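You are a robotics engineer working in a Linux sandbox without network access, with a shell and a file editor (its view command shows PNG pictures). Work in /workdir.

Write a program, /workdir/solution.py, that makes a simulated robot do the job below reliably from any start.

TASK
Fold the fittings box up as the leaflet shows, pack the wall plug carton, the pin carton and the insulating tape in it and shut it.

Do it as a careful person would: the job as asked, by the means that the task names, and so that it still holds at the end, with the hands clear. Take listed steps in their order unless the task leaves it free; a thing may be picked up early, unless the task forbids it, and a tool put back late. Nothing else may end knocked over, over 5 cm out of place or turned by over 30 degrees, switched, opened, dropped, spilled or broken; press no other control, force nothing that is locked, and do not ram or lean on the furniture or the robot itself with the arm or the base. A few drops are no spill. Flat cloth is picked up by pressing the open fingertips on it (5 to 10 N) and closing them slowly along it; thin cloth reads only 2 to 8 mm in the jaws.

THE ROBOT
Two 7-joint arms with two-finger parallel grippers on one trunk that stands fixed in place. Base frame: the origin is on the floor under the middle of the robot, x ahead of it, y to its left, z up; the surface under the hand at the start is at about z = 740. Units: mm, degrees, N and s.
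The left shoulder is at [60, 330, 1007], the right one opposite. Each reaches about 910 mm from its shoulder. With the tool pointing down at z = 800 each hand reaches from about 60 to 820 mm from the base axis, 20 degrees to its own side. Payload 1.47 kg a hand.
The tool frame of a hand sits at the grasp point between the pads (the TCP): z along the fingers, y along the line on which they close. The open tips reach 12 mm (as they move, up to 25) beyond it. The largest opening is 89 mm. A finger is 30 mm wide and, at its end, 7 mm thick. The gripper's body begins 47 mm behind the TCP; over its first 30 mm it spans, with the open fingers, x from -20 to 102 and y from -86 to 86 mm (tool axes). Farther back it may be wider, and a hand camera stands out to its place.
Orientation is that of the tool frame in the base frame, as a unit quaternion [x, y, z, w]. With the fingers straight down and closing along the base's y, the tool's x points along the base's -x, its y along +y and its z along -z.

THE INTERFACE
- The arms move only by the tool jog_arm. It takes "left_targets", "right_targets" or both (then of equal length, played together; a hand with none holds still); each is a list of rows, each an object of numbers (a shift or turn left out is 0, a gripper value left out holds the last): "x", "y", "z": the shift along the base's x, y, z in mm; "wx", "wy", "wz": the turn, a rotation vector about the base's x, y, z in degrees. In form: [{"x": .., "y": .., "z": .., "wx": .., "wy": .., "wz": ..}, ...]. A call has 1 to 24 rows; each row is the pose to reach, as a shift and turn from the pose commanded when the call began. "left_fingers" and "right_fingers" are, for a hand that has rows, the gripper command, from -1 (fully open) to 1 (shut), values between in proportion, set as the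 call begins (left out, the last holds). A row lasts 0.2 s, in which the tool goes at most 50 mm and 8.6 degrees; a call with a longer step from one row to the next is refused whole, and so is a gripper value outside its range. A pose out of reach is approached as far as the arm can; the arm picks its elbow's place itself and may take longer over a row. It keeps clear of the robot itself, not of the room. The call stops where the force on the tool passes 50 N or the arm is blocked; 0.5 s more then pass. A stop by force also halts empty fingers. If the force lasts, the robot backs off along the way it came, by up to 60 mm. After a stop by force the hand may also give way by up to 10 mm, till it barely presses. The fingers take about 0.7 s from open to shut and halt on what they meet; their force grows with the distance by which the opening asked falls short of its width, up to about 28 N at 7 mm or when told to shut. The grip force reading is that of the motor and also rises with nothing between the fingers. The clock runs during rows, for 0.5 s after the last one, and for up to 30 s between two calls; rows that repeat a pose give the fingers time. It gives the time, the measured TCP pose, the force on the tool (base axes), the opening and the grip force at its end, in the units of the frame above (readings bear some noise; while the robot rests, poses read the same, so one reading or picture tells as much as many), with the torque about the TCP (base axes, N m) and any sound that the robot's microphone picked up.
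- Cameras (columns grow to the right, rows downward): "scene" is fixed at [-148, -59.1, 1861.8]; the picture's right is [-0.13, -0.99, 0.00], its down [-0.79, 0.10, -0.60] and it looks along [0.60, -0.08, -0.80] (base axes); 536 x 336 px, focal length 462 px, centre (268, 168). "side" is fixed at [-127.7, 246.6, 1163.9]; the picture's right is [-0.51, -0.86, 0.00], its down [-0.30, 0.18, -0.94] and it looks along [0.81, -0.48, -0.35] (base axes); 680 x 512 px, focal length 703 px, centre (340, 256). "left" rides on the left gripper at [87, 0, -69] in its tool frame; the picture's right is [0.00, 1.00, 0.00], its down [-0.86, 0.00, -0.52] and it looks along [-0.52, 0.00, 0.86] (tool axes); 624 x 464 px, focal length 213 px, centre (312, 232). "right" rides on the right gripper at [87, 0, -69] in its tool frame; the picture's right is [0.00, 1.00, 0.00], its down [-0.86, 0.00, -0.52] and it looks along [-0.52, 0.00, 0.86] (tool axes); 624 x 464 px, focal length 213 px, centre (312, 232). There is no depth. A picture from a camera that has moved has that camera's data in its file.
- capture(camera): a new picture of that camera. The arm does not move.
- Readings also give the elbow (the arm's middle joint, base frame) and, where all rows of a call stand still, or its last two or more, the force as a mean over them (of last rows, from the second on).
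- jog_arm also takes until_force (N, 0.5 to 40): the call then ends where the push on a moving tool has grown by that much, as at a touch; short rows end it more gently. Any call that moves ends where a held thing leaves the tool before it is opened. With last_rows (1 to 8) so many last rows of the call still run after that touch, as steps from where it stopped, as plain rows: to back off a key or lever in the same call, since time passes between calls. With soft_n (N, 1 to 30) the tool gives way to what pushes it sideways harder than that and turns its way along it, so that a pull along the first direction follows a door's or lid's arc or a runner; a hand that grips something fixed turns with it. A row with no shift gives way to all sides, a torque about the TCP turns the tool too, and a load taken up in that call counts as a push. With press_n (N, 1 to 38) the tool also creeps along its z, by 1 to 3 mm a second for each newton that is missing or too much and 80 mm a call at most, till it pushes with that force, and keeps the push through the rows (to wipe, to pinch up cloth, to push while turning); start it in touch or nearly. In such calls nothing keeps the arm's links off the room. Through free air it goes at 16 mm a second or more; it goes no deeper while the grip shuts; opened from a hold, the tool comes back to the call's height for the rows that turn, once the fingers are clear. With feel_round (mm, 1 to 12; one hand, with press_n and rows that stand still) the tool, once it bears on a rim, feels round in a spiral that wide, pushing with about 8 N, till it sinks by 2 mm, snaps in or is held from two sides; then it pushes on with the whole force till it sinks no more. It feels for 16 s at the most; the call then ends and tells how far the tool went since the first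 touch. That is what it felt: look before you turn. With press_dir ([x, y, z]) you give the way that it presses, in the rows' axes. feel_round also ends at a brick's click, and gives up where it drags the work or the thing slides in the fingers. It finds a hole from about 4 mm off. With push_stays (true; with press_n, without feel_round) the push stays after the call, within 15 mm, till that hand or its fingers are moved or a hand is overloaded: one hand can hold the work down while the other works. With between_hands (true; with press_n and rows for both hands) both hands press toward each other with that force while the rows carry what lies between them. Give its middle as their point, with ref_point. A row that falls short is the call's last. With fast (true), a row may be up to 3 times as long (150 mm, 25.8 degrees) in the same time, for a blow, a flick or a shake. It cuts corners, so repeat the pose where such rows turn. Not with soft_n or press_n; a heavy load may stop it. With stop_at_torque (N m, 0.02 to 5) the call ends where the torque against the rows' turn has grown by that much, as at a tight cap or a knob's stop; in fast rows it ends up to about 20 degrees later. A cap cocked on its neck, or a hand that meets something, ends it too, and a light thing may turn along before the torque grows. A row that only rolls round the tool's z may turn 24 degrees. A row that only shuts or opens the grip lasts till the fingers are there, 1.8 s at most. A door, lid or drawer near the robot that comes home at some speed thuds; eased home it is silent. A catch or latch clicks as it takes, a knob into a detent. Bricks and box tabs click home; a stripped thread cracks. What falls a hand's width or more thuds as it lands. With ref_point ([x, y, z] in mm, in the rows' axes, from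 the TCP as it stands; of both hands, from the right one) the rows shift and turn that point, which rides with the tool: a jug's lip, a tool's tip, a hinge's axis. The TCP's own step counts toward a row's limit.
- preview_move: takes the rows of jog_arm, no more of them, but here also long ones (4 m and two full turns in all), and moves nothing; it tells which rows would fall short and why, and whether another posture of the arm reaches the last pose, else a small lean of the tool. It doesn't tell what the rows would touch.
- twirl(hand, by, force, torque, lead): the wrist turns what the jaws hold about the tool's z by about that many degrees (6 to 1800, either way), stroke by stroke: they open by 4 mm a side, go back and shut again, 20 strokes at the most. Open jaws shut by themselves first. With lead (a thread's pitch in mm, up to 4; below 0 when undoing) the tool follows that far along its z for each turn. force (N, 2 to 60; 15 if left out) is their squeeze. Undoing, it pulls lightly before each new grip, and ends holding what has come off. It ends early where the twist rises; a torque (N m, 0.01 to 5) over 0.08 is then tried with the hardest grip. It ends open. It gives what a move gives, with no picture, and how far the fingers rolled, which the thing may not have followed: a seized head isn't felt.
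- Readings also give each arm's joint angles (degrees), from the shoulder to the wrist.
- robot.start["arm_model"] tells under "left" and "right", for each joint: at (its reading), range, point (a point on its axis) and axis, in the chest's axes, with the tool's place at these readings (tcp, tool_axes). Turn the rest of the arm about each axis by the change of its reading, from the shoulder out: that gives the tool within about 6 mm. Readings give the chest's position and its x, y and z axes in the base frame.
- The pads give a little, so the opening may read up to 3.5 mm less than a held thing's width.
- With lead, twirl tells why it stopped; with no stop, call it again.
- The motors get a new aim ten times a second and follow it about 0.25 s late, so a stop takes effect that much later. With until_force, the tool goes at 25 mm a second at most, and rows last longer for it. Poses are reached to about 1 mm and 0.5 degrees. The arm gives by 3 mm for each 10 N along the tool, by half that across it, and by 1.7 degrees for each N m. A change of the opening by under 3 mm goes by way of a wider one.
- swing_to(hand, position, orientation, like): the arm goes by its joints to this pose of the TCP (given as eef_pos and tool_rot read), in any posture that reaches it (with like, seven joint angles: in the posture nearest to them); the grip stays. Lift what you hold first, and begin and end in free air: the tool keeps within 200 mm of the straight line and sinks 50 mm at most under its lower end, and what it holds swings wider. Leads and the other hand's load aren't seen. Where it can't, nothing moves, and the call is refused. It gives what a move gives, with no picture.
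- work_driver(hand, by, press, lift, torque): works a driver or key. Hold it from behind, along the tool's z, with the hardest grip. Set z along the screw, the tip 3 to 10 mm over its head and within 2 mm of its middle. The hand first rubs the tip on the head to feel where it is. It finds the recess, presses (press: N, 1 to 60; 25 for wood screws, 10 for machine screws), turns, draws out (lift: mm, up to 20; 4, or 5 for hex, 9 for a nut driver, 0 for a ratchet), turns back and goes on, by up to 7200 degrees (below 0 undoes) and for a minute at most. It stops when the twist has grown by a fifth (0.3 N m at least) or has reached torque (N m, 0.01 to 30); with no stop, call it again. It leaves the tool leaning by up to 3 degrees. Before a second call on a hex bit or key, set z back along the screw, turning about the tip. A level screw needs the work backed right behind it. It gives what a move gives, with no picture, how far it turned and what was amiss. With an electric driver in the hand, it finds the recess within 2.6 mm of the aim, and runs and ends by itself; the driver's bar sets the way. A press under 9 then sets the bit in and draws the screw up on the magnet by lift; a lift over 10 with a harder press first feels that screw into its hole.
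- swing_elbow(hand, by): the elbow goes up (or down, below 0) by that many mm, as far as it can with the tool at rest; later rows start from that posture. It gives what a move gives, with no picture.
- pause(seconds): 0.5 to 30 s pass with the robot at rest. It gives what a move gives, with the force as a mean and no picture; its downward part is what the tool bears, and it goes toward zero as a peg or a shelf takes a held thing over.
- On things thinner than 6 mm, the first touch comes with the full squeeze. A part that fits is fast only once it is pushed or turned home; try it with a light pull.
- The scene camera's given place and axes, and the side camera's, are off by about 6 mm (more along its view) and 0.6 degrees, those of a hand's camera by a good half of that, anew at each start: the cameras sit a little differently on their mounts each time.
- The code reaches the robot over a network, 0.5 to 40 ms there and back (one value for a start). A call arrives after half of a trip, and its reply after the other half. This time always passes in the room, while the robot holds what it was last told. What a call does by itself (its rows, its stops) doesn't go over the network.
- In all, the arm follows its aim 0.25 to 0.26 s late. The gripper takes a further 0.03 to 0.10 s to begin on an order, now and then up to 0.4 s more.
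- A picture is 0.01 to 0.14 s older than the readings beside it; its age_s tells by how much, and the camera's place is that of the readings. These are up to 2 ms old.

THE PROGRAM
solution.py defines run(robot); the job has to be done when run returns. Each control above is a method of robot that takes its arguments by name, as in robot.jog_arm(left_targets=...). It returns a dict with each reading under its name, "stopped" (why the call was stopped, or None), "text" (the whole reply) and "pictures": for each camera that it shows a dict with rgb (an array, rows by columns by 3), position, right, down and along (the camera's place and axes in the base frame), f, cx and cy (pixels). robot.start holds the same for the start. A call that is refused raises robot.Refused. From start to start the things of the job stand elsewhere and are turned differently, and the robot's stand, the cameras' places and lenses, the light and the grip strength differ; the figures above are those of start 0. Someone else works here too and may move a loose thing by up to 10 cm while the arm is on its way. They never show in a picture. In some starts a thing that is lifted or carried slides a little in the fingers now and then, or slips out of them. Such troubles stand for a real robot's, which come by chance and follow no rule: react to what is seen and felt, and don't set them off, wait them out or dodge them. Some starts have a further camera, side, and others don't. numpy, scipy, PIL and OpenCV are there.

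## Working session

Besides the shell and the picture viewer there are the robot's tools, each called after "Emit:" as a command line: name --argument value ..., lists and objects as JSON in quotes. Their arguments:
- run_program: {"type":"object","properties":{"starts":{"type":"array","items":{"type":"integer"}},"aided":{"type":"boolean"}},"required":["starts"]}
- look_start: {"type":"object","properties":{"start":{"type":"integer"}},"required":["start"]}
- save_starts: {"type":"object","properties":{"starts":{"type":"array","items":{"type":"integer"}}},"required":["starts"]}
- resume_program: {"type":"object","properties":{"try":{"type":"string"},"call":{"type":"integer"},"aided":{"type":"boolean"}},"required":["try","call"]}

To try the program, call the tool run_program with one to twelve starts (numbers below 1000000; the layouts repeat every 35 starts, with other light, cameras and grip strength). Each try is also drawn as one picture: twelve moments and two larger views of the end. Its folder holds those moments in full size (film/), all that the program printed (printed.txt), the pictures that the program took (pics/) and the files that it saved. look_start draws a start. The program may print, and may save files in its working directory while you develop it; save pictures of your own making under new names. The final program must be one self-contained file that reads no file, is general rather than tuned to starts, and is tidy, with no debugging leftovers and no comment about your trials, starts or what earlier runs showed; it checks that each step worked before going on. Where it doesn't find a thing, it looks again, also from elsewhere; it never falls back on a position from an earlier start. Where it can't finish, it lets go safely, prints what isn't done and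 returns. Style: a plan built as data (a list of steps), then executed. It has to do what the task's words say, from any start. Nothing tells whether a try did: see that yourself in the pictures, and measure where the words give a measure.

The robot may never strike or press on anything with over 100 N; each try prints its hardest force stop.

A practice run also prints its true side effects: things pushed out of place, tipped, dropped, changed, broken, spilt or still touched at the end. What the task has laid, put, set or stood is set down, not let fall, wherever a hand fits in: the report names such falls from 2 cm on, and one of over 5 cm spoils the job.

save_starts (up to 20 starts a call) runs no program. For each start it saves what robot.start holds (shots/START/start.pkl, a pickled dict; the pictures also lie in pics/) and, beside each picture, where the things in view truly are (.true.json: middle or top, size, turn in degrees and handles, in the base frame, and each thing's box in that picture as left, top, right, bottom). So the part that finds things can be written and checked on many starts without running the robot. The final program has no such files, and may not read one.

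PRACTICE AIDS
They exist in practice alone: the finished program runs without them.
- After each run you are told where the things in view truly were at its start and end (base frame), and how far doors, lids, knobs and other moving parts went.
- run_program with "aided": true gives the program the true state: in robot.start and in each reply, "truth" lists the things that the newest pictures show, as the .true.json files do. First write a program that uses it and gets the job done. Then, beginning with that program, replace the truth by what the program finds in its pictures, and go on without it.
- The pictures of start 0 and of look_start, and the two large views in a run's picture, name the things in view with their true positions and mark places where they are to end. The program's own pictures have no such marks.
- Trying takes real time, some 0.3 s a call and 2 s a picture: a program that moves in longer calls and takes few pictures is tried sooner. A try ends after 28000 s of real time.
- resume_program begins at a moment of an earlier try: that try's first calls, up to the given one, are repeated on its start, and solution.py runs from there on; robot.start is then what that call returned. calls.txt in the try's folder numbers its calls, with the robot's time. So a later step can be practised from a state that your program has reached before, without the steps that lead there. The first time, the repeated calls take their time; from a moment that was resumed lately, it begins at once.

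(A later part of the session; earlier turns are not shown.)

```bash
cd /workdir; cat w/p1.py w/p2.py
```

```text
import itertools
import math
from dataclasses import dataclass

import cv2
import numpy as np
from scipy.optimize import least_squares
from scipy.spatial import cKDTree
from scipy.spatial.transform import Rotation

X, Y, Z = np.eye(3)
HANDS = ('left', 'right')
OTHER = {'left': 'right', 'right': 'left'}
SIDE = {'left': -1, 'right': 1}
TIP = 24.3          # the shut fingertips' reach beyond the TCP
WRIST = (0, 0, -247)    # in the tool's axes
WIDE = 88.8         # the largest opening
TOP = 740.0         # the table top's height


class Failed(Exception):
    """A step did not work."""


# ---------------------------------------------------------------- poses

def vec(*values):
    return np.array(values, float)


def unit(v):
    return np.asarray(v, float) / np.linalg.norm(v)


def cos_sin(degrees):
    return math.cos(math.radians(degrees)), math.sin(math.radians(degrees))


def rot(axis, degrees):
    return cv2.Rodrigues(unit(axis) * math.radians(degrees))[0]


def aim(fingers, camera):
    """The tool's axes from the way the fingers point and the side its camera is on."""
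    z = unit(fingers)
    x = unit(camera - z * (camera @ z))
    return np.column_stack([x, np.cross(z, x), z])


def lean(toward, tilt, camera):
    """Fingers down, the camera at one bearing, the wrist then tilted toward another."""
    c, s = cos_sin(toward)
    return rot((-s, c, 0), tilt) @ aim(-Z, vec(*cos_sin(camera), 0))


class Pose:
    """A place and a turn. `a * b` chains poses, `a(points)` maps points, `a + d` shifts."""

    def __init__(self, p=(0, 0, 0), R=None):
        self.p = np.array(p, float)
        self.R = np.eye(3) if R is None else R

    def __mul__(self, other):
        return Pose(self.p + self.R @ other.p, self.R @ other.R)

    def __call__(self, *point):
        return self.p + np.asarray(point[0] if len(point) == 1 else point, float) @ self.R.T

    def __add__(self, shift):
        return Pose(self.p + shift, self.R)

    def inv(self):
        return Pose(-self.R.T @ self.p, self.R.T)

    @property
    def yaw(self):
        return bearing_of(self.R[:, 0])


def flat(x, y, yaw, z=0.0):
    return Pose((x, y, z), rot(Z, yaw))


def about(point, axis, degrees):
    R = rot(axis, degrees)
    return Pose(point - R @ np.asarray(point, float), R)


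def reach_of(width):
    return np.interp(width, (0, WIDE / 2, WIDE), (TIP, TIP - 1.3, 12))


def tip(point, R, width=0.0, finger=0):
    """The TCP pose that puts the fingertips' middle (or that of the +y or -y finger) at a point."""
    return Pose(point - reach_of(width) * R[:, 2] - finger * width / 2 * R[:, 1], R)


def sided(pose, side):
    """A pose meant for the box's left side, mirrored if it is wanted on the right."""
    if side == 'left':
        return pose
    M = np.diag([-1.0, 1, 1])
    return Pose(M @ pose.p, M @ pose.R @ np.diag([1.0, -1, 1]))


def turn_between(a, b):
    return Rotation.from_matrix(b.R @ a.R.T).as_rotvec()


def gap(a, b):
    return np.linalg.norm(a.p - b.p), math.degrees(np.linalg.norm(turn_between(a, b)))


def mix(a, b, t):
    return Pose(a.p + (b.p - a.p) * t, Rotation.from_rotvec(turn_between(a, b) * t).as_matrix() @ a.R)


def steps_between(a, b, step, turn):
    far, angle = gap(a, b)
    return max(1, math.ceil(max(far / step, angle / turn) - 1e-6))


def along(way, step=25, turn=8):
    """A way's poses with enough others between them."""
    return [mix(a, b, k / n) for a, b in zip(way, way[1:]) for n in [steps_between(a, b, step, turn)] for k in range(n)] + way[-1:]


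def wrapped(degrees):
    return (degrees + 180) % 360 - 180


def grid(*axes):
    return np.stack(np.meshgrid(*axes, indexing='ij'), -1)


def bearing_of(v):
    return math.degrees(math.atan2(v[1], v[0]))


def cheapest(options, further, limit=math.inf):
    """The best (penalty, choice) option under a limit, once the penalties from `further(choice, margin)` are added."""
    best = limit, None
    for cost, choice in sorted(options, key=lambda option: option[0]):
        extras = further(choice, best[0] - cost)
        while cost < best[0]:
            extra = next(extras, None)
            if extra is None:
                best = cost, choice
            else:
                cost += extra
    return best


def best_few(options, count):
    return sorted(options, key=lambda option: option[0])[:count]


def box_distance(points, low, high):
    return np.linalg.norm(np.maximum(np.maximum(low - points, points - high), 0), axis=-1)


def room_between(balls, solid):
    """The least gap between some balls (middle and radius) and a block (pose, low corner, high corner)."""
    pose, low, high = solid
    return (box_distance(pose.inv()(balls[:, :3]), low, high) - balls[:, 3]).min()

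# ---------------------------------------------------------------- arms

class Arm:
    """One arm's kinematics, for many postures (rows of joint angles) at a time."""

    HAND = np.array([(*WRIST, 55), (0, 0, -190, 45), (0, 0, -140, 48), (0, -24, -105, 32), (0, 24, -105, 32),
                     (0, -24, -75, 30), (0, 24, -75, 30), (93, 0, -84, 28), (0, 0, 0, 20)], float)
    RADII = np.r_[[78] * 4, [48] * 4, 70, HAND[:, 3]]
    LINKS = 11          # so many of the balls belong to the arm and wrist, the rest to the hand

    def __init__(self, model, chest):
        self.zero, self.limits = np.radians(model['at']), np.radians(model['range'])
        self.points, self.axes = chest(model['point']), np.array([chest.R @ unit(a) for a in model['axis']])
        self.tool = chest * Pose(model['tcp'], np.array(model['tool_axes']).T)
        self.shoulder = self.points[1]
        self.cross = [np.cross(np.eye(3), a) for a in self.axes]

    def chain(self, q):
        R, t = np.tile(np.eye(3), (len(q), 1, 1)), np.zeros((len(q), 3))
        points, axes = [], []
        for i, K in enumerate(self.cross):
            points.append(R @ self.points[i] + t)
            axes.append(R @ self.axes[i])
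            d = (q[:, i] - self.zero[i])[:, None, None]
            R = R @ (np.eye(3) + np.sin(d) * K + (1 - np.cos(d)) * (K @ K))
            t = points[-1] - R @ self.points[i]
        return R @ self.tool.p + t, R @ self.tool.R, np.stack(points, 1), np.stack(axes, 1)

    def follow(self, q, goal, rounds=4, stride=0.25):
        """The least joint motion toward a pose, as the robot makes it, and the miss in mm."""
        for k in range(rounds + 1):
            p, R, points, axes = self.chain(q)
            miss = np.c_[(goal.p - p) / 200, Rotation.from_matrix(goal.R @ R.transpose(0, 2, 1)).as_rotvec()]
            if k == rounds:
                return q, 200 * np.linalg.norm(miss, axis=1)
            Jt = np.concatenate([np.cross(axes, p[:, None] - points) / 200, axes], 2)
            dq = (Jt @ np.linalg.solve(Jt.transpose(0, 2, 1) @ Jt + 0.001 * np.eye(6), miss[..., None]))[..., 0]
            q = q + dq * np.minimum(1, stride / (np.abs(dq).max(1, keepdims=True) + 1e-9))

    def postures(self, pose):
        """A spread of postures that reach a pose."""
        bearing = bearing_of(pose(WRIST) - self.shoulder) * self.axes[0, 2]
        seeds = [(bearing - 0.8 * swing, lift, swing, 115, fore, bend, roll) for swing in range(-100, 101, 25)
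                 for lift in (-25, 35) for fore, bend in ((0, 70), (90, 50), (-90, 50), (0, -50)) for roll in (-90, 90)]
        q, miss = self.follow(np.radians(seeds), pose, 30, 0.4)
        q = (q + math.pi) % math.tau - math.pi
        q = q[(miss < 1) & (self.leeway(q) > 4)]
        return q[np.unique(np.round(q / 0.25), axis=0, return_index=True)[1]]

    @staticmethod
    def fingers(width):
        """Balls (middle and radius, in the tool's axes) round the fingers and their links."""
        y, z = width / 2, reach_of(width)
        knuckle, bend = vec(y + 9, z - 46), vec(*(np.interp(width, (0, WIDE), r) for r in ((48, 82), (-36, -68))))
        balls = [(x, y + 5, z - back, 11) for x in (-8, 8) for back in (7, 20, 33)]
        balls += [(x, *(knuckle + (bend - knuckle) * t), 13) for x in (-7, 7) for t in (0, 0.25, 0.5, 0.75, 1)]
        return np.vstack([balls, balls * vec(1, -1, 1, 1)])

    def stretch(self, pose):
        return np.linalg.norm(pose(WRIST) - self.shoulder)

    def leeway(self, q):
        return np.degrees(np.minimum(q - self.limits[:, 0], self.limits[:, 1] - q)).min(1)

    def balls(self, q):
        """The middles of the balls that stand for the arm and the hand."""
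        p, R, points, axes = self.chain(q)
        shoulder, elbow, wrist = points[:, 1], points[:, 3], points[:, 5]
        forearm = axes[:, 4] * np.sign(np.sum(axes[:, 4] * (wrist - elbow), 1, keepdims=True))
        links = [shoulder + (elbow - shoulder) * t for t in (0, 0.33, 0.66, 1)] + [wrist - forearm * d for d in (270, 200, 135, 70, 0)]
        return np.concatenate([np.stack(links, 1), p[:, None] + self.HAND[:, :3] @ R.transpose(0, 2, 1)], 1)


class Rig:
    """The robot's two arms: moves by absolute poses, and postures chosen for the work ahead."""

    def __init__(self, robot):
        self.robot, self.last = robot, robot.start
        chest = Pose(robot.start['chest position'], np.array(robot.start['chest axes']).T)
        self.arm = {h: Arm(robot.start['arm_model'][h], chest) for h in HANDS}
        self.aimed = {h: self.at(h) for h in HANDS}
        self.solids = {}        # name: (pose, low corner, high corner) of what the arms must clear
        self.card = {}          # the same for the box, which they may pass more closely
        self.clicks = 0

    def call(self, control, **arguments):
        reply = getattr(self.robot, control)(**arguments)
        if 'time' in reply:
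            self.last = reply
            self.clicks += 'click' in reply['text']
        return reply

    def at(self, hand):
        return Pose(self.last[hand + '_eef_pos'], Rotation.from_quat(self.last[hand + '_tool_rot']).as_matrix())

    def joints(self, hand):
        return np.radians([self.last[hand + '_joint angles']])

    def force(self, hand):
        return np.array(self.last.get(hand + '_mean force', self.last[hand + '_ft_force']))

    def width(self, hand):
        return self.last[hand + '_gripper_width']

    def picture(self, camera):
        return self.call('capture', camera=camera)['pictures'][camera]

    def bulk(self):
        """Balls (middle and radius) round all of both arms, fingers included."""
        balls = []
        for hand, arm in self.arm.items():
            fingers = arm.fingers(self.width(hand))
            balls += [np.c_[arm.balls(self.joints(hand))[0], arm.RADII + 6][:-1], np.c_[self.at(hand)(fingers[:, :3]), fingers[:, 3]]]
        return np.vstack(balls)

    def wait(self, seconds):
        self.call('pause', seconds=seconds)

    def lags(self, hand):
        return max(gap(self.at(hand), self.aimed[hand])) > 6 + np.linalg.norm(self.force(hand))

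    def move(self, ways, widths=None, step=40.0, turn=8.0, **options):
        """Takes the hands through their poses together. Returns why it was stopped, if it was."""
        ways = {h: [way] if isinstance(way, Pose) else list(way) for h, way in ways.items()}
        goals = [{h: way[min(i, len(way) - 1)] for h, way in ways.items()} for i in range(max(map(len, ways.values())))]
        options.update({h + '_fingers': float(np.clip(1 - 2 * w / WIDE, -1, 1)) for h, w in (widths or {}).items()})
        for _ in range(40):
            rows, before = [], self.aimed
            for goal in goals:
                n = max(steps_between(before[h], goal[h], step, turn) for h in ways)
                rows += [{h: mix(before[h], goal[h], k / n) for h in ways} for k in range(1, n + 1)]
                before = goal
            rows, goals = rows[:24], rows[24:]
            for h in ways:
                shifts = (np.r_[row[h].p - self.aimed[h].p, np.degrees(turn_between(self.aimed[h], row[h]))] for row in rows)
                options[h + '_targets'] = [dict(zip(('x', 'y', 'z', 'wx', 'wy', 'wz'), map(float, s))) for s in shifts]
            held = {h: self.width(h) for h in ways if not widths}
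            stopped = self.call('jog_arm', **options)['stopped']
            if stopped:
                self.wait(0.5)
                self.aimed.update({h: self.at(h) for h in ways})
                if 'left the tool' not in stopped or any(self.width(h) < width - 15 for h, width in held.items()):
                    return stopped
                off = [sum(far + 3 * angle for far, angle in (gap(self.aimed[h], row[h]) for h in ways)) for row in rows]
                goals = rows[min(int(np.argmin(off)) + 1, len(rows) - 1):] + goals
                continue
            self.aimed.update(rows[-1])
            if any(map(self.lags, ways)):
                self.wait(1)
            for h in filter(self.lags, ways):
                self.aimed[h] = self.at(h)
                return f'the {h} arm fell short'
            if not goals:
                return None
        return 'stopped again and again'

    def both(self, ways, widths=None, **options):
        stopped = self.move(ways, widths, **options)
        if stopped:
            raise Failed(stopped)

    def go(self, hand, way, width=None, **options):
        self.both({hand: way}, None if width is None else {hand: width}, **options)

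    def grip(self, hand, width):
        self.go(hand, self.aimed[hand], width)

    def let_go(self, hand, width):
        self.move({hand: self.aimed[hand]}, {hand: width})
        self.aimed[hand] = self.at(hand)

    def crowding(self, hand, q, beside=None, whole=False):
        """A penalty for each posture whose links (or hand too) come near the room or the other arm."""
        arm, other = self.arm[hand], self.arm[OTHER[hand]]
        n = None if whole else arm.LINKS
        balls, radii = arm.balls(q)[:, :n], arm.RADII[:n]
        theirs = other.balls(self.joints(OTHER[hand]) if beside is None else beside[None])[0]
        room = (np.linalg.norm(balls[:, :, None] - theirs, axis=3) - other.RADII).min(2)
        for solids, allowance in ((self.solids, 0), (self.card, 15)):
            for pose, low, high in solids.values():
                room = np.minimum(room, box_distance(pose.inv()(balls), low, high) + allowance)
        room[:, 7:] = np.minimum(room[:, 7:], box_distance(balls[:, 7:] - arm.shoulder, vec(-50, -50, -300), vec(50, 50, 50)))
        return np.maximum(0, 50 - (room - radii).min(1)) ** 2 / 25

    def rate(self, hand, q, way, beside=None):
        """How badly each posture would fare along a way, and the posture in which it would end."""
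        arm = self.arm[hand]
        worst = np.zeros((4, len(q)))
        askew = 12 * np.abs(q[:, 1] * np.sin(q[:, 2])) + 8 * (np.abs(q[:, 2]) > 2) + 20 * np.maximum(0, -0.6 - q[:, 1] * np.cos(q[:, 2]))
        askew += 70 * (q[:, 5] < -0.4)
        for a, b in zip(way, way[1:] + way[-1:]):
            n = steps_between(a, b, 48, 8)
            far, angle = gap(a, b)
            for k in range(1, n + 1):
                before, (q, miss) = q, arm.follow(q, mix(a, b, k / n), 3)
                speed = np.degrees(np.abs(q - before)).max(1) * 8 / max(angle / n, far / n / 6, 2)
                worst = np.maximum(worst, [30 * np.maximum(0, miss - 1.5), np.maximum(0, 22 - arm.leeway(q)) ** 2 / 8,
                                           np.maximum(0, speed - 14) ** 2 / 15, self.crowding(hand, q, beside)])
        return worst.sum(0) + askew + 40 * (q[:, 5] < -0.4), q

    def ease(self, hand, way, beside=None):
        """How badly the best posture would fare along a way; `beside` is a posture of the other arm."""
        q = self.arm[hand].postures(way[0])
        return min(self.rate(hand, q, way, beside)[0].min(), 500) if len(q) else 500

    def ranked_postures(self, hand, way, partner):
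        """The best postures in which to begin a way, and their penalties, the swing into them included."""
        arm, now = self.arm[hand], self.joints(hand)
        q = np.vstack([arm.postures(way[0]), arm.follow(now, way[0], 20)[0]])
        floor = min(self.at(hand).p[2], way[0].p[2]) - 25
        swing = np.zeros(len(q))
        for t in np.linspace(0.1, 0.9, 9):
            between = now + (q - now) * t
            p = arm.chain(between)[0]
            astray = np.linalg.norm(p - mix(self.at(hand), way[0], t).p, axis=1)
            swing = np.maximum(swing, self.crowding(hand, between, whole=True) + np.maximum(0, floor - p[:, 2]) + np.maximum(0, astray - 130))
        cost, ends = self.rate(hand, q, way)
        cost += swing + 2 * np.abs(q - now).max(1)
        best = np.argsort(cost)[:8]
        cost = cost[best] + [sum(self.ease(OTHER[hand], theirs, ends[i]) for theirs in partner) / max(len(partner), 1) for i in best]
        return q[best[np.argsort(cost)]], np.sort(cost)

    def enter(self, hand, way, partner=()):
        """Swings the arm through free air to the first pose of a way, in a posture that suits all of it
        and leaves room for the ways that the other arm is to go next."""
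        postures, costs = self.ranked_postures(hand, way, partner)
        for q, cost in zip(postures, costs):
            if cost > min(costs[0] + 60, 400):
                break
            try:
                stopped = self.call('swing_to', hand=hand, position=way[0].p.tolist(), like=np.degrees(q).tolist(),
                                    orientation=Rotation.from_matrix(way[0].R).as_quat().tolist())['stopped']
            except self.robot.Refused:
                continue
            self.aimed[hand] = self.at(hand) if stopped else way[0]
            if stopped:
                raise Failed(stopped)
            return
        raise Failed(f'the {hand} arm finds no way to its work')
```

```bash
cd /workdir; cat w/p3.py
```

```text
# ---------------------------------------------------------------- the box and the things

def mirrored(half):
    return half + [(-u, v) for u, v in half[::-1]]


def blank_panels():
    """Each panel's parent, a point of its crease, the crease's direction and the outline.

    The box's axes are u along its length (to its right), v toward the lid and z up.
    """
    panels = {
        'floor': (None, None, None, mirrored([(80.9, -48.6), (80.9, 48.3)])),
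        'front': ('floor', (0, -48.6), -X, mirrored([(78.4, -48.6), (78.4, -100), (10, -100), (7, -93), (1, -90)])),
        'back': ('floor', (0, 48.3), X, mirrored([(78.4, 48.3), (78.4, 100.5)])),
        'lid': ('back', (0, 100.5), X, mirrored([(72.5, 100.5), (72.5, 194.9)])),
        'tuck': ('lid', (0, 194.9), X, mirrored([(68, 194.9), (67.5, 222), (65, 231.5), (58.5, 238.5), (49, 241)])),
    }
    for side, sign in SIDE.items():
        for name, parent, outline in (
                ('front ear', 'front', [(78.4, -51), (118, -51), (122, -56), (122, -83), (101, -98), (78.4, -98.5)]),
                ('back ear', 'back', [(78.4, 51), (118, 51), (122, 56), (122, 83), (101, 98), (78.4, 98.5)]),
                ('outer', 'floor', [(80.9, -49), (132.8, -49), (132.8, 49), (80.9, 49)]),
                ('ridge', side + ' outer', [(132.8, -46.5), (137.7, -46.5), (137.7, 46.5), (132.8, 46.5)]),
                ('inner', side + ' ridge', [(137.7, -46.5), (187, -43.5), (187, 43.5), (137.7, 46.5)]),
                ('wing', 'lid', [(72.5, 103), (85, 107), (97, 116), (108, 129), (116, 145), (116, 177), (72.5, 193)])):
            panels[f'{side} {name}'] = (parent, (sign * outline[0][0], 0), -sign * Y, [(sign * u, v) for u, v in outline])
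    return panels


def rim_of(outline):
    """Points all round an outline, and the outward direction at each."""
    corners = np.c_[outline, np.ones(len(outline))]
    rim = []
    for a, b in zip(corners, np.roll(corners, -1, 0)):
        out, count = unit(np.cross(b - a, Z)), math.ceil(np.linalg.norm(b - a) / 6)
        rim += [(a + (b - a) * (k + 0.5) / count, out * np.sign(out @ (a - corners.mean(0)))) for k in range(count)]
    return np.array(rim).transpose(1, 0, 2)


PANELS = blank_panels()
RIMS = {name: rim_of(panel[3]) for name, panel in PANELS.items()}
CREASES = list(PANELS)[1:]


class Box:
    """Where the box stands, and the angle of each crease."""

    def __init__(self, pose, folds=None):
        self.pose, self.folds = pose, dict.fromkeys(CREASES, 0.0) | (folds or {})

    def rims(self):
        """Each panel's rim points and outward directions, in the box's axes."""
        poses = {}
        for name, (parent, point, axis, _) in PANELS.items():
            poses[name] = poses[parent] * about(vec(*point, 1), axis, self.folds[name]) if parent else Pose()
        return [(poses[name](points), out @ poses[name].R.T) for name, (points, out) in RIMS.items()]


def shifted(pose, x, y, yaw):
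    return flat(pose.p[0] + x, pose.p[1] + y, pose.yaw + yaw, pose.p[2])


class Thing:
    """Something to pack: a carton, or a roll if it is as long as it is wide."""

    def __init__(self, size, colour, slot):
        self.size, self.colour, self.slot = size, colour, vec(*slot)
        self.round = size[0] == size[1]
        outline = [cos_sin(a) for a in range(0, 360, 15)] if self.round else itertools.product((-1, 1), repeat=2)
        self.corners = np.array([(x / 2, y / 2, z) for x, y in outline for z in (0, 1)]) * size
        self.radius = np.linalg.norm(self.corners[0, :2])

    def solid(self, place):
        return place, self.corners.min(0), self.corners.max(0)


LEAFLET = 420       # the leaflet's width
THINGS = {
    'wall plug carton': Thing((70, 44, 18), lambda red, blue: np.minimum((blue - red) / 0.28, blue / 0.15), (-29, 3, 2)),
    'pin carton': Thing((60, 36, 17), lambda red, blue: (blue + 1.6 * red) / -0.32, (31, 3, 2)),
    'insulating tape': Thing((52, 52, 17), lambda red, blue: np.minimum(red / 0.3, (red + 1.6 * blue) / 0.2), (-22, 10, 20)),
}


# ---------------------------------------------------------------- seeing

def sample(image, pixels):
    """An image's values at some pixels; nan outside it."""
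    flat_pixels = pixels.reshape(-1, pixels.shape[-2], 2).astype(np.float32)
    values = cv2.remap(image.astype(np.float32), flat_pixels, None, cv2.INTER_LINEAR, borderValue=math.nan)
    return values.reshape(pixels.shape[:-1])


def steepest(profiles, spacing):
    """Where each profile falls most, from its middle, and by how much; near falls count for more."""
    fall = profiles[:, :-4] - profiles[:, 4:]
    at = (np.arange(fall.shape[1]) - (fall.shape[1] - 1) / 2) * spacing
    best = np.nan_to_num(fall * (1 - 0.4 * np.abs(at) / at[-1])).argmax(1)
    near = np.abs(at - at[best, None]) <= 3 * spacing
    height = np.nan_to_num(fall[np.arange(len(fall)), best])
    weight = np.clip(np.nan_to_num(fall) - 0.5 * height[:, None], 0, None) * near + 1e-9
    return weight @ at / weight.sum(1), np.where(np.isnan(np.where(near, fall, 0)).any(1), 0, height)


class View:
    """A hand camera's picture as colours relative to the table's; nan where an arm is in the way."""

    def __init__(self, hand, picture, bulk, offsets, tints):
        self.hand, self.offsets, self.f = hand, offsets, picture['f']
        self.mount = Pose(picture['position'], np.column_stack([picture[k] for k in ('right', 'down', 'along')]))
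        self.centre = vec(picture['cx'], picture['cy']) - 0.5
        light = np.log(cv2.GaussianBlur(np.ascontiguousarray(picture['rgb']), (0, 0), 0.8).astype(np.float32) + 4)
        colours = np.dstack([light[..., 0] - light[..., 1], light[..., 2] - light[..., 1], light[..., 1]])
        self.glare = light.max(2) > math.log(244)
        hidden = self.covered(bulk, *colours.shape[:2])
        if hand not in tints:
            tints[hand] = self.table_tint(colours[~hidden][::7])
        colours[hidden] = np.nan
        self.red, self.blue, self.light = (colours - tints[hand]).transpose(2, 0, 1)
        self.warmth = self.red - self.blue + 0.15 * np.clip(self.light, -0.8, 0.3)
        self.bare = np.where(hidden, np.nan, (np.abs(self.warmth) < 0.085) & (self.light > -0.8))
        hue = self.red + self.blue + 0.2 * np.clip(-0.5 - self.light, 0, 0.6)      # shaded card looks yellower
        plain = np.clip((0.3 - np.abs(hue)) / 0.1, 0, 1) * np.clip((self.light + 1.9) / 0.4, 0, 1)
        self.card = np.clip(self.warmth / 0.45, 0, 1) * plain
        self.evidence = np.nan_to_num(np.where(self.warmth > 0.33, plain, -1.0 * (self.warmth > -0.2)))[::2, ::2]

    def covered(self, bulk, height, width):
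        pixels = grid(np.arange(1.5, height, 4), np.arange(1.5, width, 4))[..., ::-1]
        rays = np.dstack([(pixels - self.centre) / self.f, np.ones(pixels.shape[:2])])
        middles = self.mount.inv()(bulk[:, :3])
        clear = np.sum(middles ** 2, 1) - bulk[:, 3] ** 2
        hit = (rays / np.linalg.norm(rays, axis=2, keepdims=True) @ middles[clear > 0].T > np.sqrt(clear[clear > 0])).any(2)
        hit |= rays[..., 1] > 0.68
        return cv2.resize(hit.astype(np.uint8), (width, height), interpolation=cv2.INTER_NEAREST) > 0

    @staticmethod
    def table_tint(colours):
        """The table is the least red of the large, lit surfaces."""
        lit = colours[(colours[:, 2] > np.median(colours[:, 2]) - 0.5) & (colours[:, 1] - colours[:, 0] < 0.6)]
        tint = np.median(lit[lit[:, 0] < np.percentile(lit[:, 0], 10)], 0)
        for _ in range(4):
            tint = np.median(lit[np.linalg.norm(lit[:, :2] - tint[:2], axis=1) < 0.07], 0)
        return tint

    def camera(self):
        offset = self.offsets[self.hand]
        return self.mount * Pose(offset[:3], cv2.Rodrigues(np.radians(offset[3:]))[0])

    def project(self, points):
        """Pixels and depths; what lies behind the camera lands outside the picture."""
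        local = self.camera().inv()(points)
        depth = local[..., 2:]
        return np.where(depth > 12, self.centre + self.f * local[..., :2] / np.maximum(depth, 12), -9999), depth[..., 0]

    def at_height(self, pixel, z):
        camera = self.camera()
        ray = camera.R @ np.r_[(pixel - self.centre) / self.f, 1]
        return camera.p + ray * (z - camera.p[2]) / min(ray[2], -1e-3)

    def silhouette(self, pose, rims, scale=1.0):
        mask = np.zeros([math.ceil(n * scale) for n in self.card.shape], np.uint8)
        pixels, depth = self.project(pose(np.vstack([points for points, _ in rims])))
        cuts = np.cumsum([len(points) for points, _ in rims])[:-1]
        for outline, ahead in zip(np.split(np.int32(pixels * scale * 8), cuts), np.split(depth > 12, cuts)):
            if ahead.sum() > 2:
                cv2.fillPoly(mask, [outline[ahead]], 1, shift=3)
        return mask

    def support(self, pose, rims):
        """How much card, less how much else, shows where the box would be."""
        return float(self.evidence[self.silhouette(pose, rims, 0.5) > 0].sum())

    def edges(self, box, reach):
        """For the rim points on the box's outline: their numbers, normals, the edges seen and how surely."""
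        rims = box.rims()
        points, out = (np.vstack(part) for part in zip(*rims))
        pixels, depth = self.project(box.pose(points))
        onward = self.project(box.pose(points + np.vstack([np.roll(p, -1, 0) - np.roll(p, 1, 0) for p, _ in rims]) / 50))[0] - pixels
        normals = onward[:, ::-1] * (1, -1) / (np.linalg.norm(onward, axis=1, keepdims=True) + 1e-9)
        outward = np.sum(normals * (self.project(box.pose(points + out))[0] - pixels), 1, keepdims=True)
        normals *= np.sign(outward)
        across = sample(self.silhouette(box.pose, rims), pixels[:, None] + normals[:, None] * vec(-2.5, 2.5, 5)[:, None])
        index = np.flatnonzero((across[:, 0] > 0.5) & (across[:, 1:].sum(1) < 0.5) & (np.abs(outward[:, 0]) * depth > 0.15 * self.f))
        index = index[~np.isnan(sample(self.card, pixels[None])[0, index])]
        if len(index) == 0:
            return index, normals[index], pixels[index], depth[index]
        profiles = sample(self.card, pixels[index, None] + normals[index, None] * np.arange(-reach - 2, reach + 2.1, 0.75)[:, None])
        shift, fall = steepest(profiles, 0.75)
        sureness = np.clip((fall - 0.2) / 0.3, 0, 1) / np.hypot(0.6, 0.8 * self.f / depth[index])
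        return index, normals[index], pixels[index] + normals[index] * shift[:, None], sureness

    def rim_seen(self, box, name):
        """How much more edge than plain surface shows along a panel's rim, where no other rim runs."""
        rims = {key: self.project(box.pose(points)) for key, (points, _) in zip(PANELS, box.rims())}
        pixels = rims.pop(name)[0]
        taken = np.zeros(self.light.shape, np.uint8)
        for key, (outline, depth) in rims.items():
            if np.sum(depth > 12) > 2 and PANELS[key][0] != name:
                cv2.polylines(taken, [np.int32(outline[depth > 12])], True, 1, 7)
        onward = np.roll(pixels, -1, 0) - np.roll(pixels, 1, 0)
        normals = onward[:, ::-1] * (1, -1) / (np.linalg.norm(onward, axis=1, keepdims=True) + 1e-9)
        across = pixels[:, None] + normals[:, None] * np.arange(-3, 3.1)[:, None]
        contrast = sum(np.abs(profile[:, 3:] - profile[:, :-3]) for profile in (sample(self.light, across), sample(self.warmth, across))).max(1)
        return np.nansum((np.clip(contrast / 0.25, 0, 1) - 0.55)[sample(taken, pixels[None])[0] == 0])

    def patches(self, thing):
        """The convex outlines of the patches of a thing's colour: drawn tightly, loosely, and with glare counted in."""
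        likeness = np.nan_to_num(thing.colour(self.red, self.blue)) * (self.light > -2)
        foreign = np.any([other.colour(self.red, self.blue) > 1 for other in THINGS.values() if other is not thing], 0)
        for mask, share in ((likeness > 1, 0.08), (likeness > 0.4, 0.08), ((likeness > 0.4) | self.glare, 0.02)):
            mask = cv2.morphologyEx(np.uint8(mask), cv2.MORPH_CLOSE, np.ones((5, 5)))
            for contour in cv2.findContours(mask, cv2.RETR_EXTERNAL, cv2.CHAIN_APPROX_NONE)[0]:
                x, y, width, height = cv2.boundingRect(contour)
                frame = np.s_[y:y + height, x:x + width]
                if np.mean(likeness[frame] > 1) > share + 0.3 * np.mean(foreign[frame]):
                    yield cv2.convexHull(contour)[:, 0]

    def thing(self, thing, z, where):
        """How badly a thing whose foot is at height z is seen, and its pose; `where` vets places."""
        blind = cv2.dilate(np.uint8(np.isnan(self.light)), np.ones((5, 5)), borderValue=1)
        ways = np.array([cos_sin(a) for a in range(0, 360, 10)]).T
        found = []
        for hull in self.patches(thing):
            middle = self.at_height(hull.mean(0), z + thing.size[2] / 2)
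            scale = self.project(middle)[1] / self.f
            extremes = hull[(hull @ ways).argmax(0)]
            free = blind[extremes[:, 1], extremes[:, 0]] == 0
            if not 0.2 < cv2.contourArea(hull) * scale ** 2 / thing.size[0] / thing.size[1] < 3 or free.mean() < 0.6 or not where(middle):
                continue

            def misfit(x):
                corners = self.project(flat(*x, z)(thing.corners))[0]
                return ((corners @ ways).max(0) - (hull @ ways).max(0) - 1)[free] * scale

            fit = min((least_squares(misfit, [*middle[:2], yaw], loss='soft_l1', max_nfev=15) for yaw in (10, 55, 100, 145)),
                      key=lambda fit: fit.cost)
            error = np.abs(fit.fun).mean()
            if error < 2.5 + scale:
                found.append((error + 2 * scale + 8 * (1 - free.mean()), flat(*fit.x, z)))
        return min(found, key=lambda pair: pair[0], default=(math.inf, None))

    def shift_of(self, thing, place, way):
        """How far along a way a thing between the fingers is at least from its place, to judge by both its ends."""
        column, row = self.project(place(0, 0, thing.size[2]))[0]
        hulls = [hull for hull in self.patches(thing) if hull[:, 0].min() < column < hull[:, 0].max()
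                 and hull[:, 1].max() > row - 50 and cv2.contourArea(hull) > 700]
        if not hulls:
            return 0.0
        shifts = np.arange(-50, 50.1)
        rows = self.project(place(thing.corners) + shifts[:, None, None] * way)[0][..., 1]
        misses = [end(rows, 1) - np.median([end(hull[:, 1]) for hull in hulls]) for end in (np.min, np.max)]
        return np.median([0, *shifts[np.abs(misses).argmin(1)]])


class Eyes:
    """Finds the box, the things and the table in the hand cameras' pictures."""

    def __init__(self, rig):
        self.rig, self.tints = rig, {}
        self.offsets = {hand: np.zeros(6) for hand in HANDS}    # each camera's true place on its mount

    def view(self, hand, picture=None):
        return View(hand, picture or self.rig.picture(hand), self.rig.bulk(), self.offsets, self.tints)

    def fit(self, views, box, spread, calibrate=False, fixed=False):
        """Fits the box's outline to the edges seen. Returns the box and the share of its outline found."""
        hands = sorted({view.hand for view in views}) if calibrate else []
        prior = np.r_[0, 0, 0, list(box.folds.values()), np.zeros(6 * len(hands))]
        slack = np.r_[[0.1] * 3 if fixed else (20, 20, 8), [spread.get(name, spread['others']) for name in CREASES], [3, 3, 5, 0.4, 0.4, 0.4] * len(hands)]

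        def model(x):
            self.offsets.update(zip(hands, x[3 + len(CREASES):].reshape(-1, 6)))
            return Box(shifted(box.pose, *x[:3]), dict(zip(CREASES, x[3:])))

        def misses(x):
            guess = model(x)
            points = guess.pose(np.vstack([points for points, _ in guess.rims()]))
            return np.concatenate([np.sum((view.project(points[index])[0] - seen) * normals, 1) * sureness
                                   for view, (index, normals, seen, sureness) in zip(views, edges)])

        x = prior.astype(float)
        for reach in (12, 12, 9, 6, 4.5, 3, 3):
            edges = [view.edges(model(x), reach) for view in views]
            miss = misses(x)
            J = np.column_stack([(misses(x + step) - miss) / 0.01 for step in 0.01 * np.eye(len(x))])
            change = np.zeros(len(x))
            for _ in range(6):
                weight = 0.25 / (1 + ((miss + J @ change) * 3 / reach) ** 2)
                change = -np.linalg.solve(J.T * weight @ J + np.diag(slack ** -2), J.T * weight @ miss + (x - prior) / slack ** 2)
            x = x + change
        good = (np.abs(misses(x)) < 1.5) & (np.concatenate([e[3] for e in edges]) > 0)
        return model(x), good.sum() / max(len(good), 40)

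    @staticmethod
    def search(views, box, span, turns):
        """The pose near the box's own in which it would cover most of the card that is seen."""
        rims = box.rims()

        def support(pose):
            return sum(view.support(pose, rims) for view in views)

        shifts = np.arange(-span, span + 1, 30)
        starts = sorted((shifted(box.pose, *move) for move in itertools.product(shifts, shifts, turns)), key=support)[-4:]
        for step in (20, 20, 12, 12, 7, 4):
            moves = list(itertools.product((0, -step, step), (0, -step, step), (0, -step / 2, step / 2)))
            starts = [max((shifted(pose, *move) for move in moves), key=support) for pose in starts]
        return Box(max(starts, key=support), box.folds)

    @staticmethod
    def folded(views, box, name):
        """Whether a panel looks folded square, rather than standing farther open."""
        def clearest(angles):
            return max(sum(view.rim_seen(Box(box.pose, box.folds | {name: angle}), name) for view in views) for angle in angles)

        return clearest(range(85, 111, 5)) + 2 > clearest(range(0, 71, 5))

    @staticmethod
    def fullest(view, box, guesses):
        """The support for the best of some guesses at the box's creases, and the box so folded."""
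        boxes = [Box(box.pose, box.folds | guess) for guess in guesses]
        return max(((view.support(box.pose, box.rims()), box) for box in boxes), key=lambda pair: pair[0])

    @staticmethod
    def from_above(views, points, layer):
        """The mean over the views of one of their layers, at points of the table's plane."""
        values = []
        for view in views:
            pixels, depth = view.project(points)
            values.append(np.where(depth < 900, sample(layer(view), pixels), np.nan))
        return np.nansum(values, 0) / np.maximum(np.isfinite(values).sum(0), 1)

    def blank(self, views):
        """The flat blank, wherever it lies in the pictures, or None."""
        points = grid(np.arange(200, 1000, 8.0), np.arange(-700, 700, 8.0), [TOP])[:, :, 0]
        card = self.from_above(views, points, lambda view: 0 * view.card + (view.card > 0.8) * (view.light > -0.7))
        bare = self.from_above(views, points, lambda view: view.bare)
        middle = points[np.unravel_index((cv2.blur(card, (25, 25)) * (cv2.blur(bare, (61, 61)) > 0.1)).argmax(), card.shape)]
        guess = self.search(views, Box(flat(*middle[:2], 0, TOP)), 60, range(0, 360, 20))
        box, found = self.fit(views, guess, {'others': 0.5})
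        return box if found > 0.35 else None

    def table(self, views, blank):
        """A frame on the table's edge that the blank faces, at its left end: t along it, d away from it."""
        points = blank(grid(np.arange(-800, 800, 5.0), np.arange(-500, 700, 5.0), [0])[:, :, 0])
        bare = cv2.morphologyEx(np.uint8(self.from_above(views, points, lambda view: view.bare) > 0.45), cv2.MORPH_OPEN, np.ones((5, 5)))
        points = points[bare > 0]

        def sharpest_rise(frame, axis):
            counts, at = np.histogram(frame.inv()(points)[:, axis], np.arange(-800, 30, 5.0))
            rise = np.convolve(counts, [1] * 4 + [-1] * 4, 'valid')
            return rise.max(), at[rise.argmax() + 4]

        frame = max((shifted(blank, 0, 0, turn) for turn in range(-50, 51)), key=lambda frame: sharpest_rise(frame, 1)[0] + sharpest_rise(frame, 0)[0])
        frame = frame * flat(sharpest_rise(frame, 0)[1], sharpest_rise(frame, 1)[1], 0)
        over = [view for view in views if frame.inv()(view.mount.p)[1] > 0] or views
        t = np.arange(30, 800, 8.0)
        for reach in (20, 10):
            points = frame(grid(t, np.arange(-reach, reach + 0.1, 1.5), [0])[:, :, 0])
            marks = []
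            for view in over:
                pixels, depth = view.project(points)
                d, fall = steepest(sample(np.clip(view.warmth, 0, 0.2), pixels), 1.5)
                marks.append(np.c_[t, d, fall * 3000 / np.maximum(depth[:, 0], 250) * (fall > 0.04) * (depth[:, 0] < 600)])
            place, d, weight = np.vstack(marks).T
            offset, slope = least_squares(lambda x: (x[0] + x[1] * place / 1000 - d) * weight, [0, 0], loss='cauchy').x
            frame = frame * flat(0, offset, math.degrees(slope / 1000))
        return frame

    def stand(self, views, table, blank):
        """The t of the leaflet's left end and the d of its foot. If it doesn't show, all behind the blank counts as taken."""
        behind = table.inv()(blank(0, 241, 0))[1]
        points = grid(np.arange(0, 700, 5.0), np.arange(behind - 20, behind + 160, 5.0), [0])[:, :, 0]
        white = self.from_above(views, table(points), lambda view: np.where(
            np.isnan(view.light), np.nan, (np.abs(view.warmth - 0.2) < 0.11) & (view.light > -0.25)))
        white = cv2.morphologyEx(np.uint8(white > 0.55), cv2.MORPH_OPEN, np.ones((5, 2)))
        rise = np.convolve(white.sum(0).astype(float), [1] * 3 + [-1] * 3, 'valid')
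        if rise.max() < 60:
            return vec(10, behind + 40)
        row = rise.argmax() + 3
        bare = self.from_above(views, table(points), lambda view: view.bare * ~view.glare)
        cover = np.convolve((white - bare)[:, row:row + 5].sum(1), np.ones(LEAFLET // 5), 'valid')
        return points[np.argmax(cover > cover.max() - 3), row, :2]

    @staticmethod
    def thing(views, thing, z, where):
        return min((view.thing(thing, z, where) for view in views), key=lambda pair: pair[0])[1]
```

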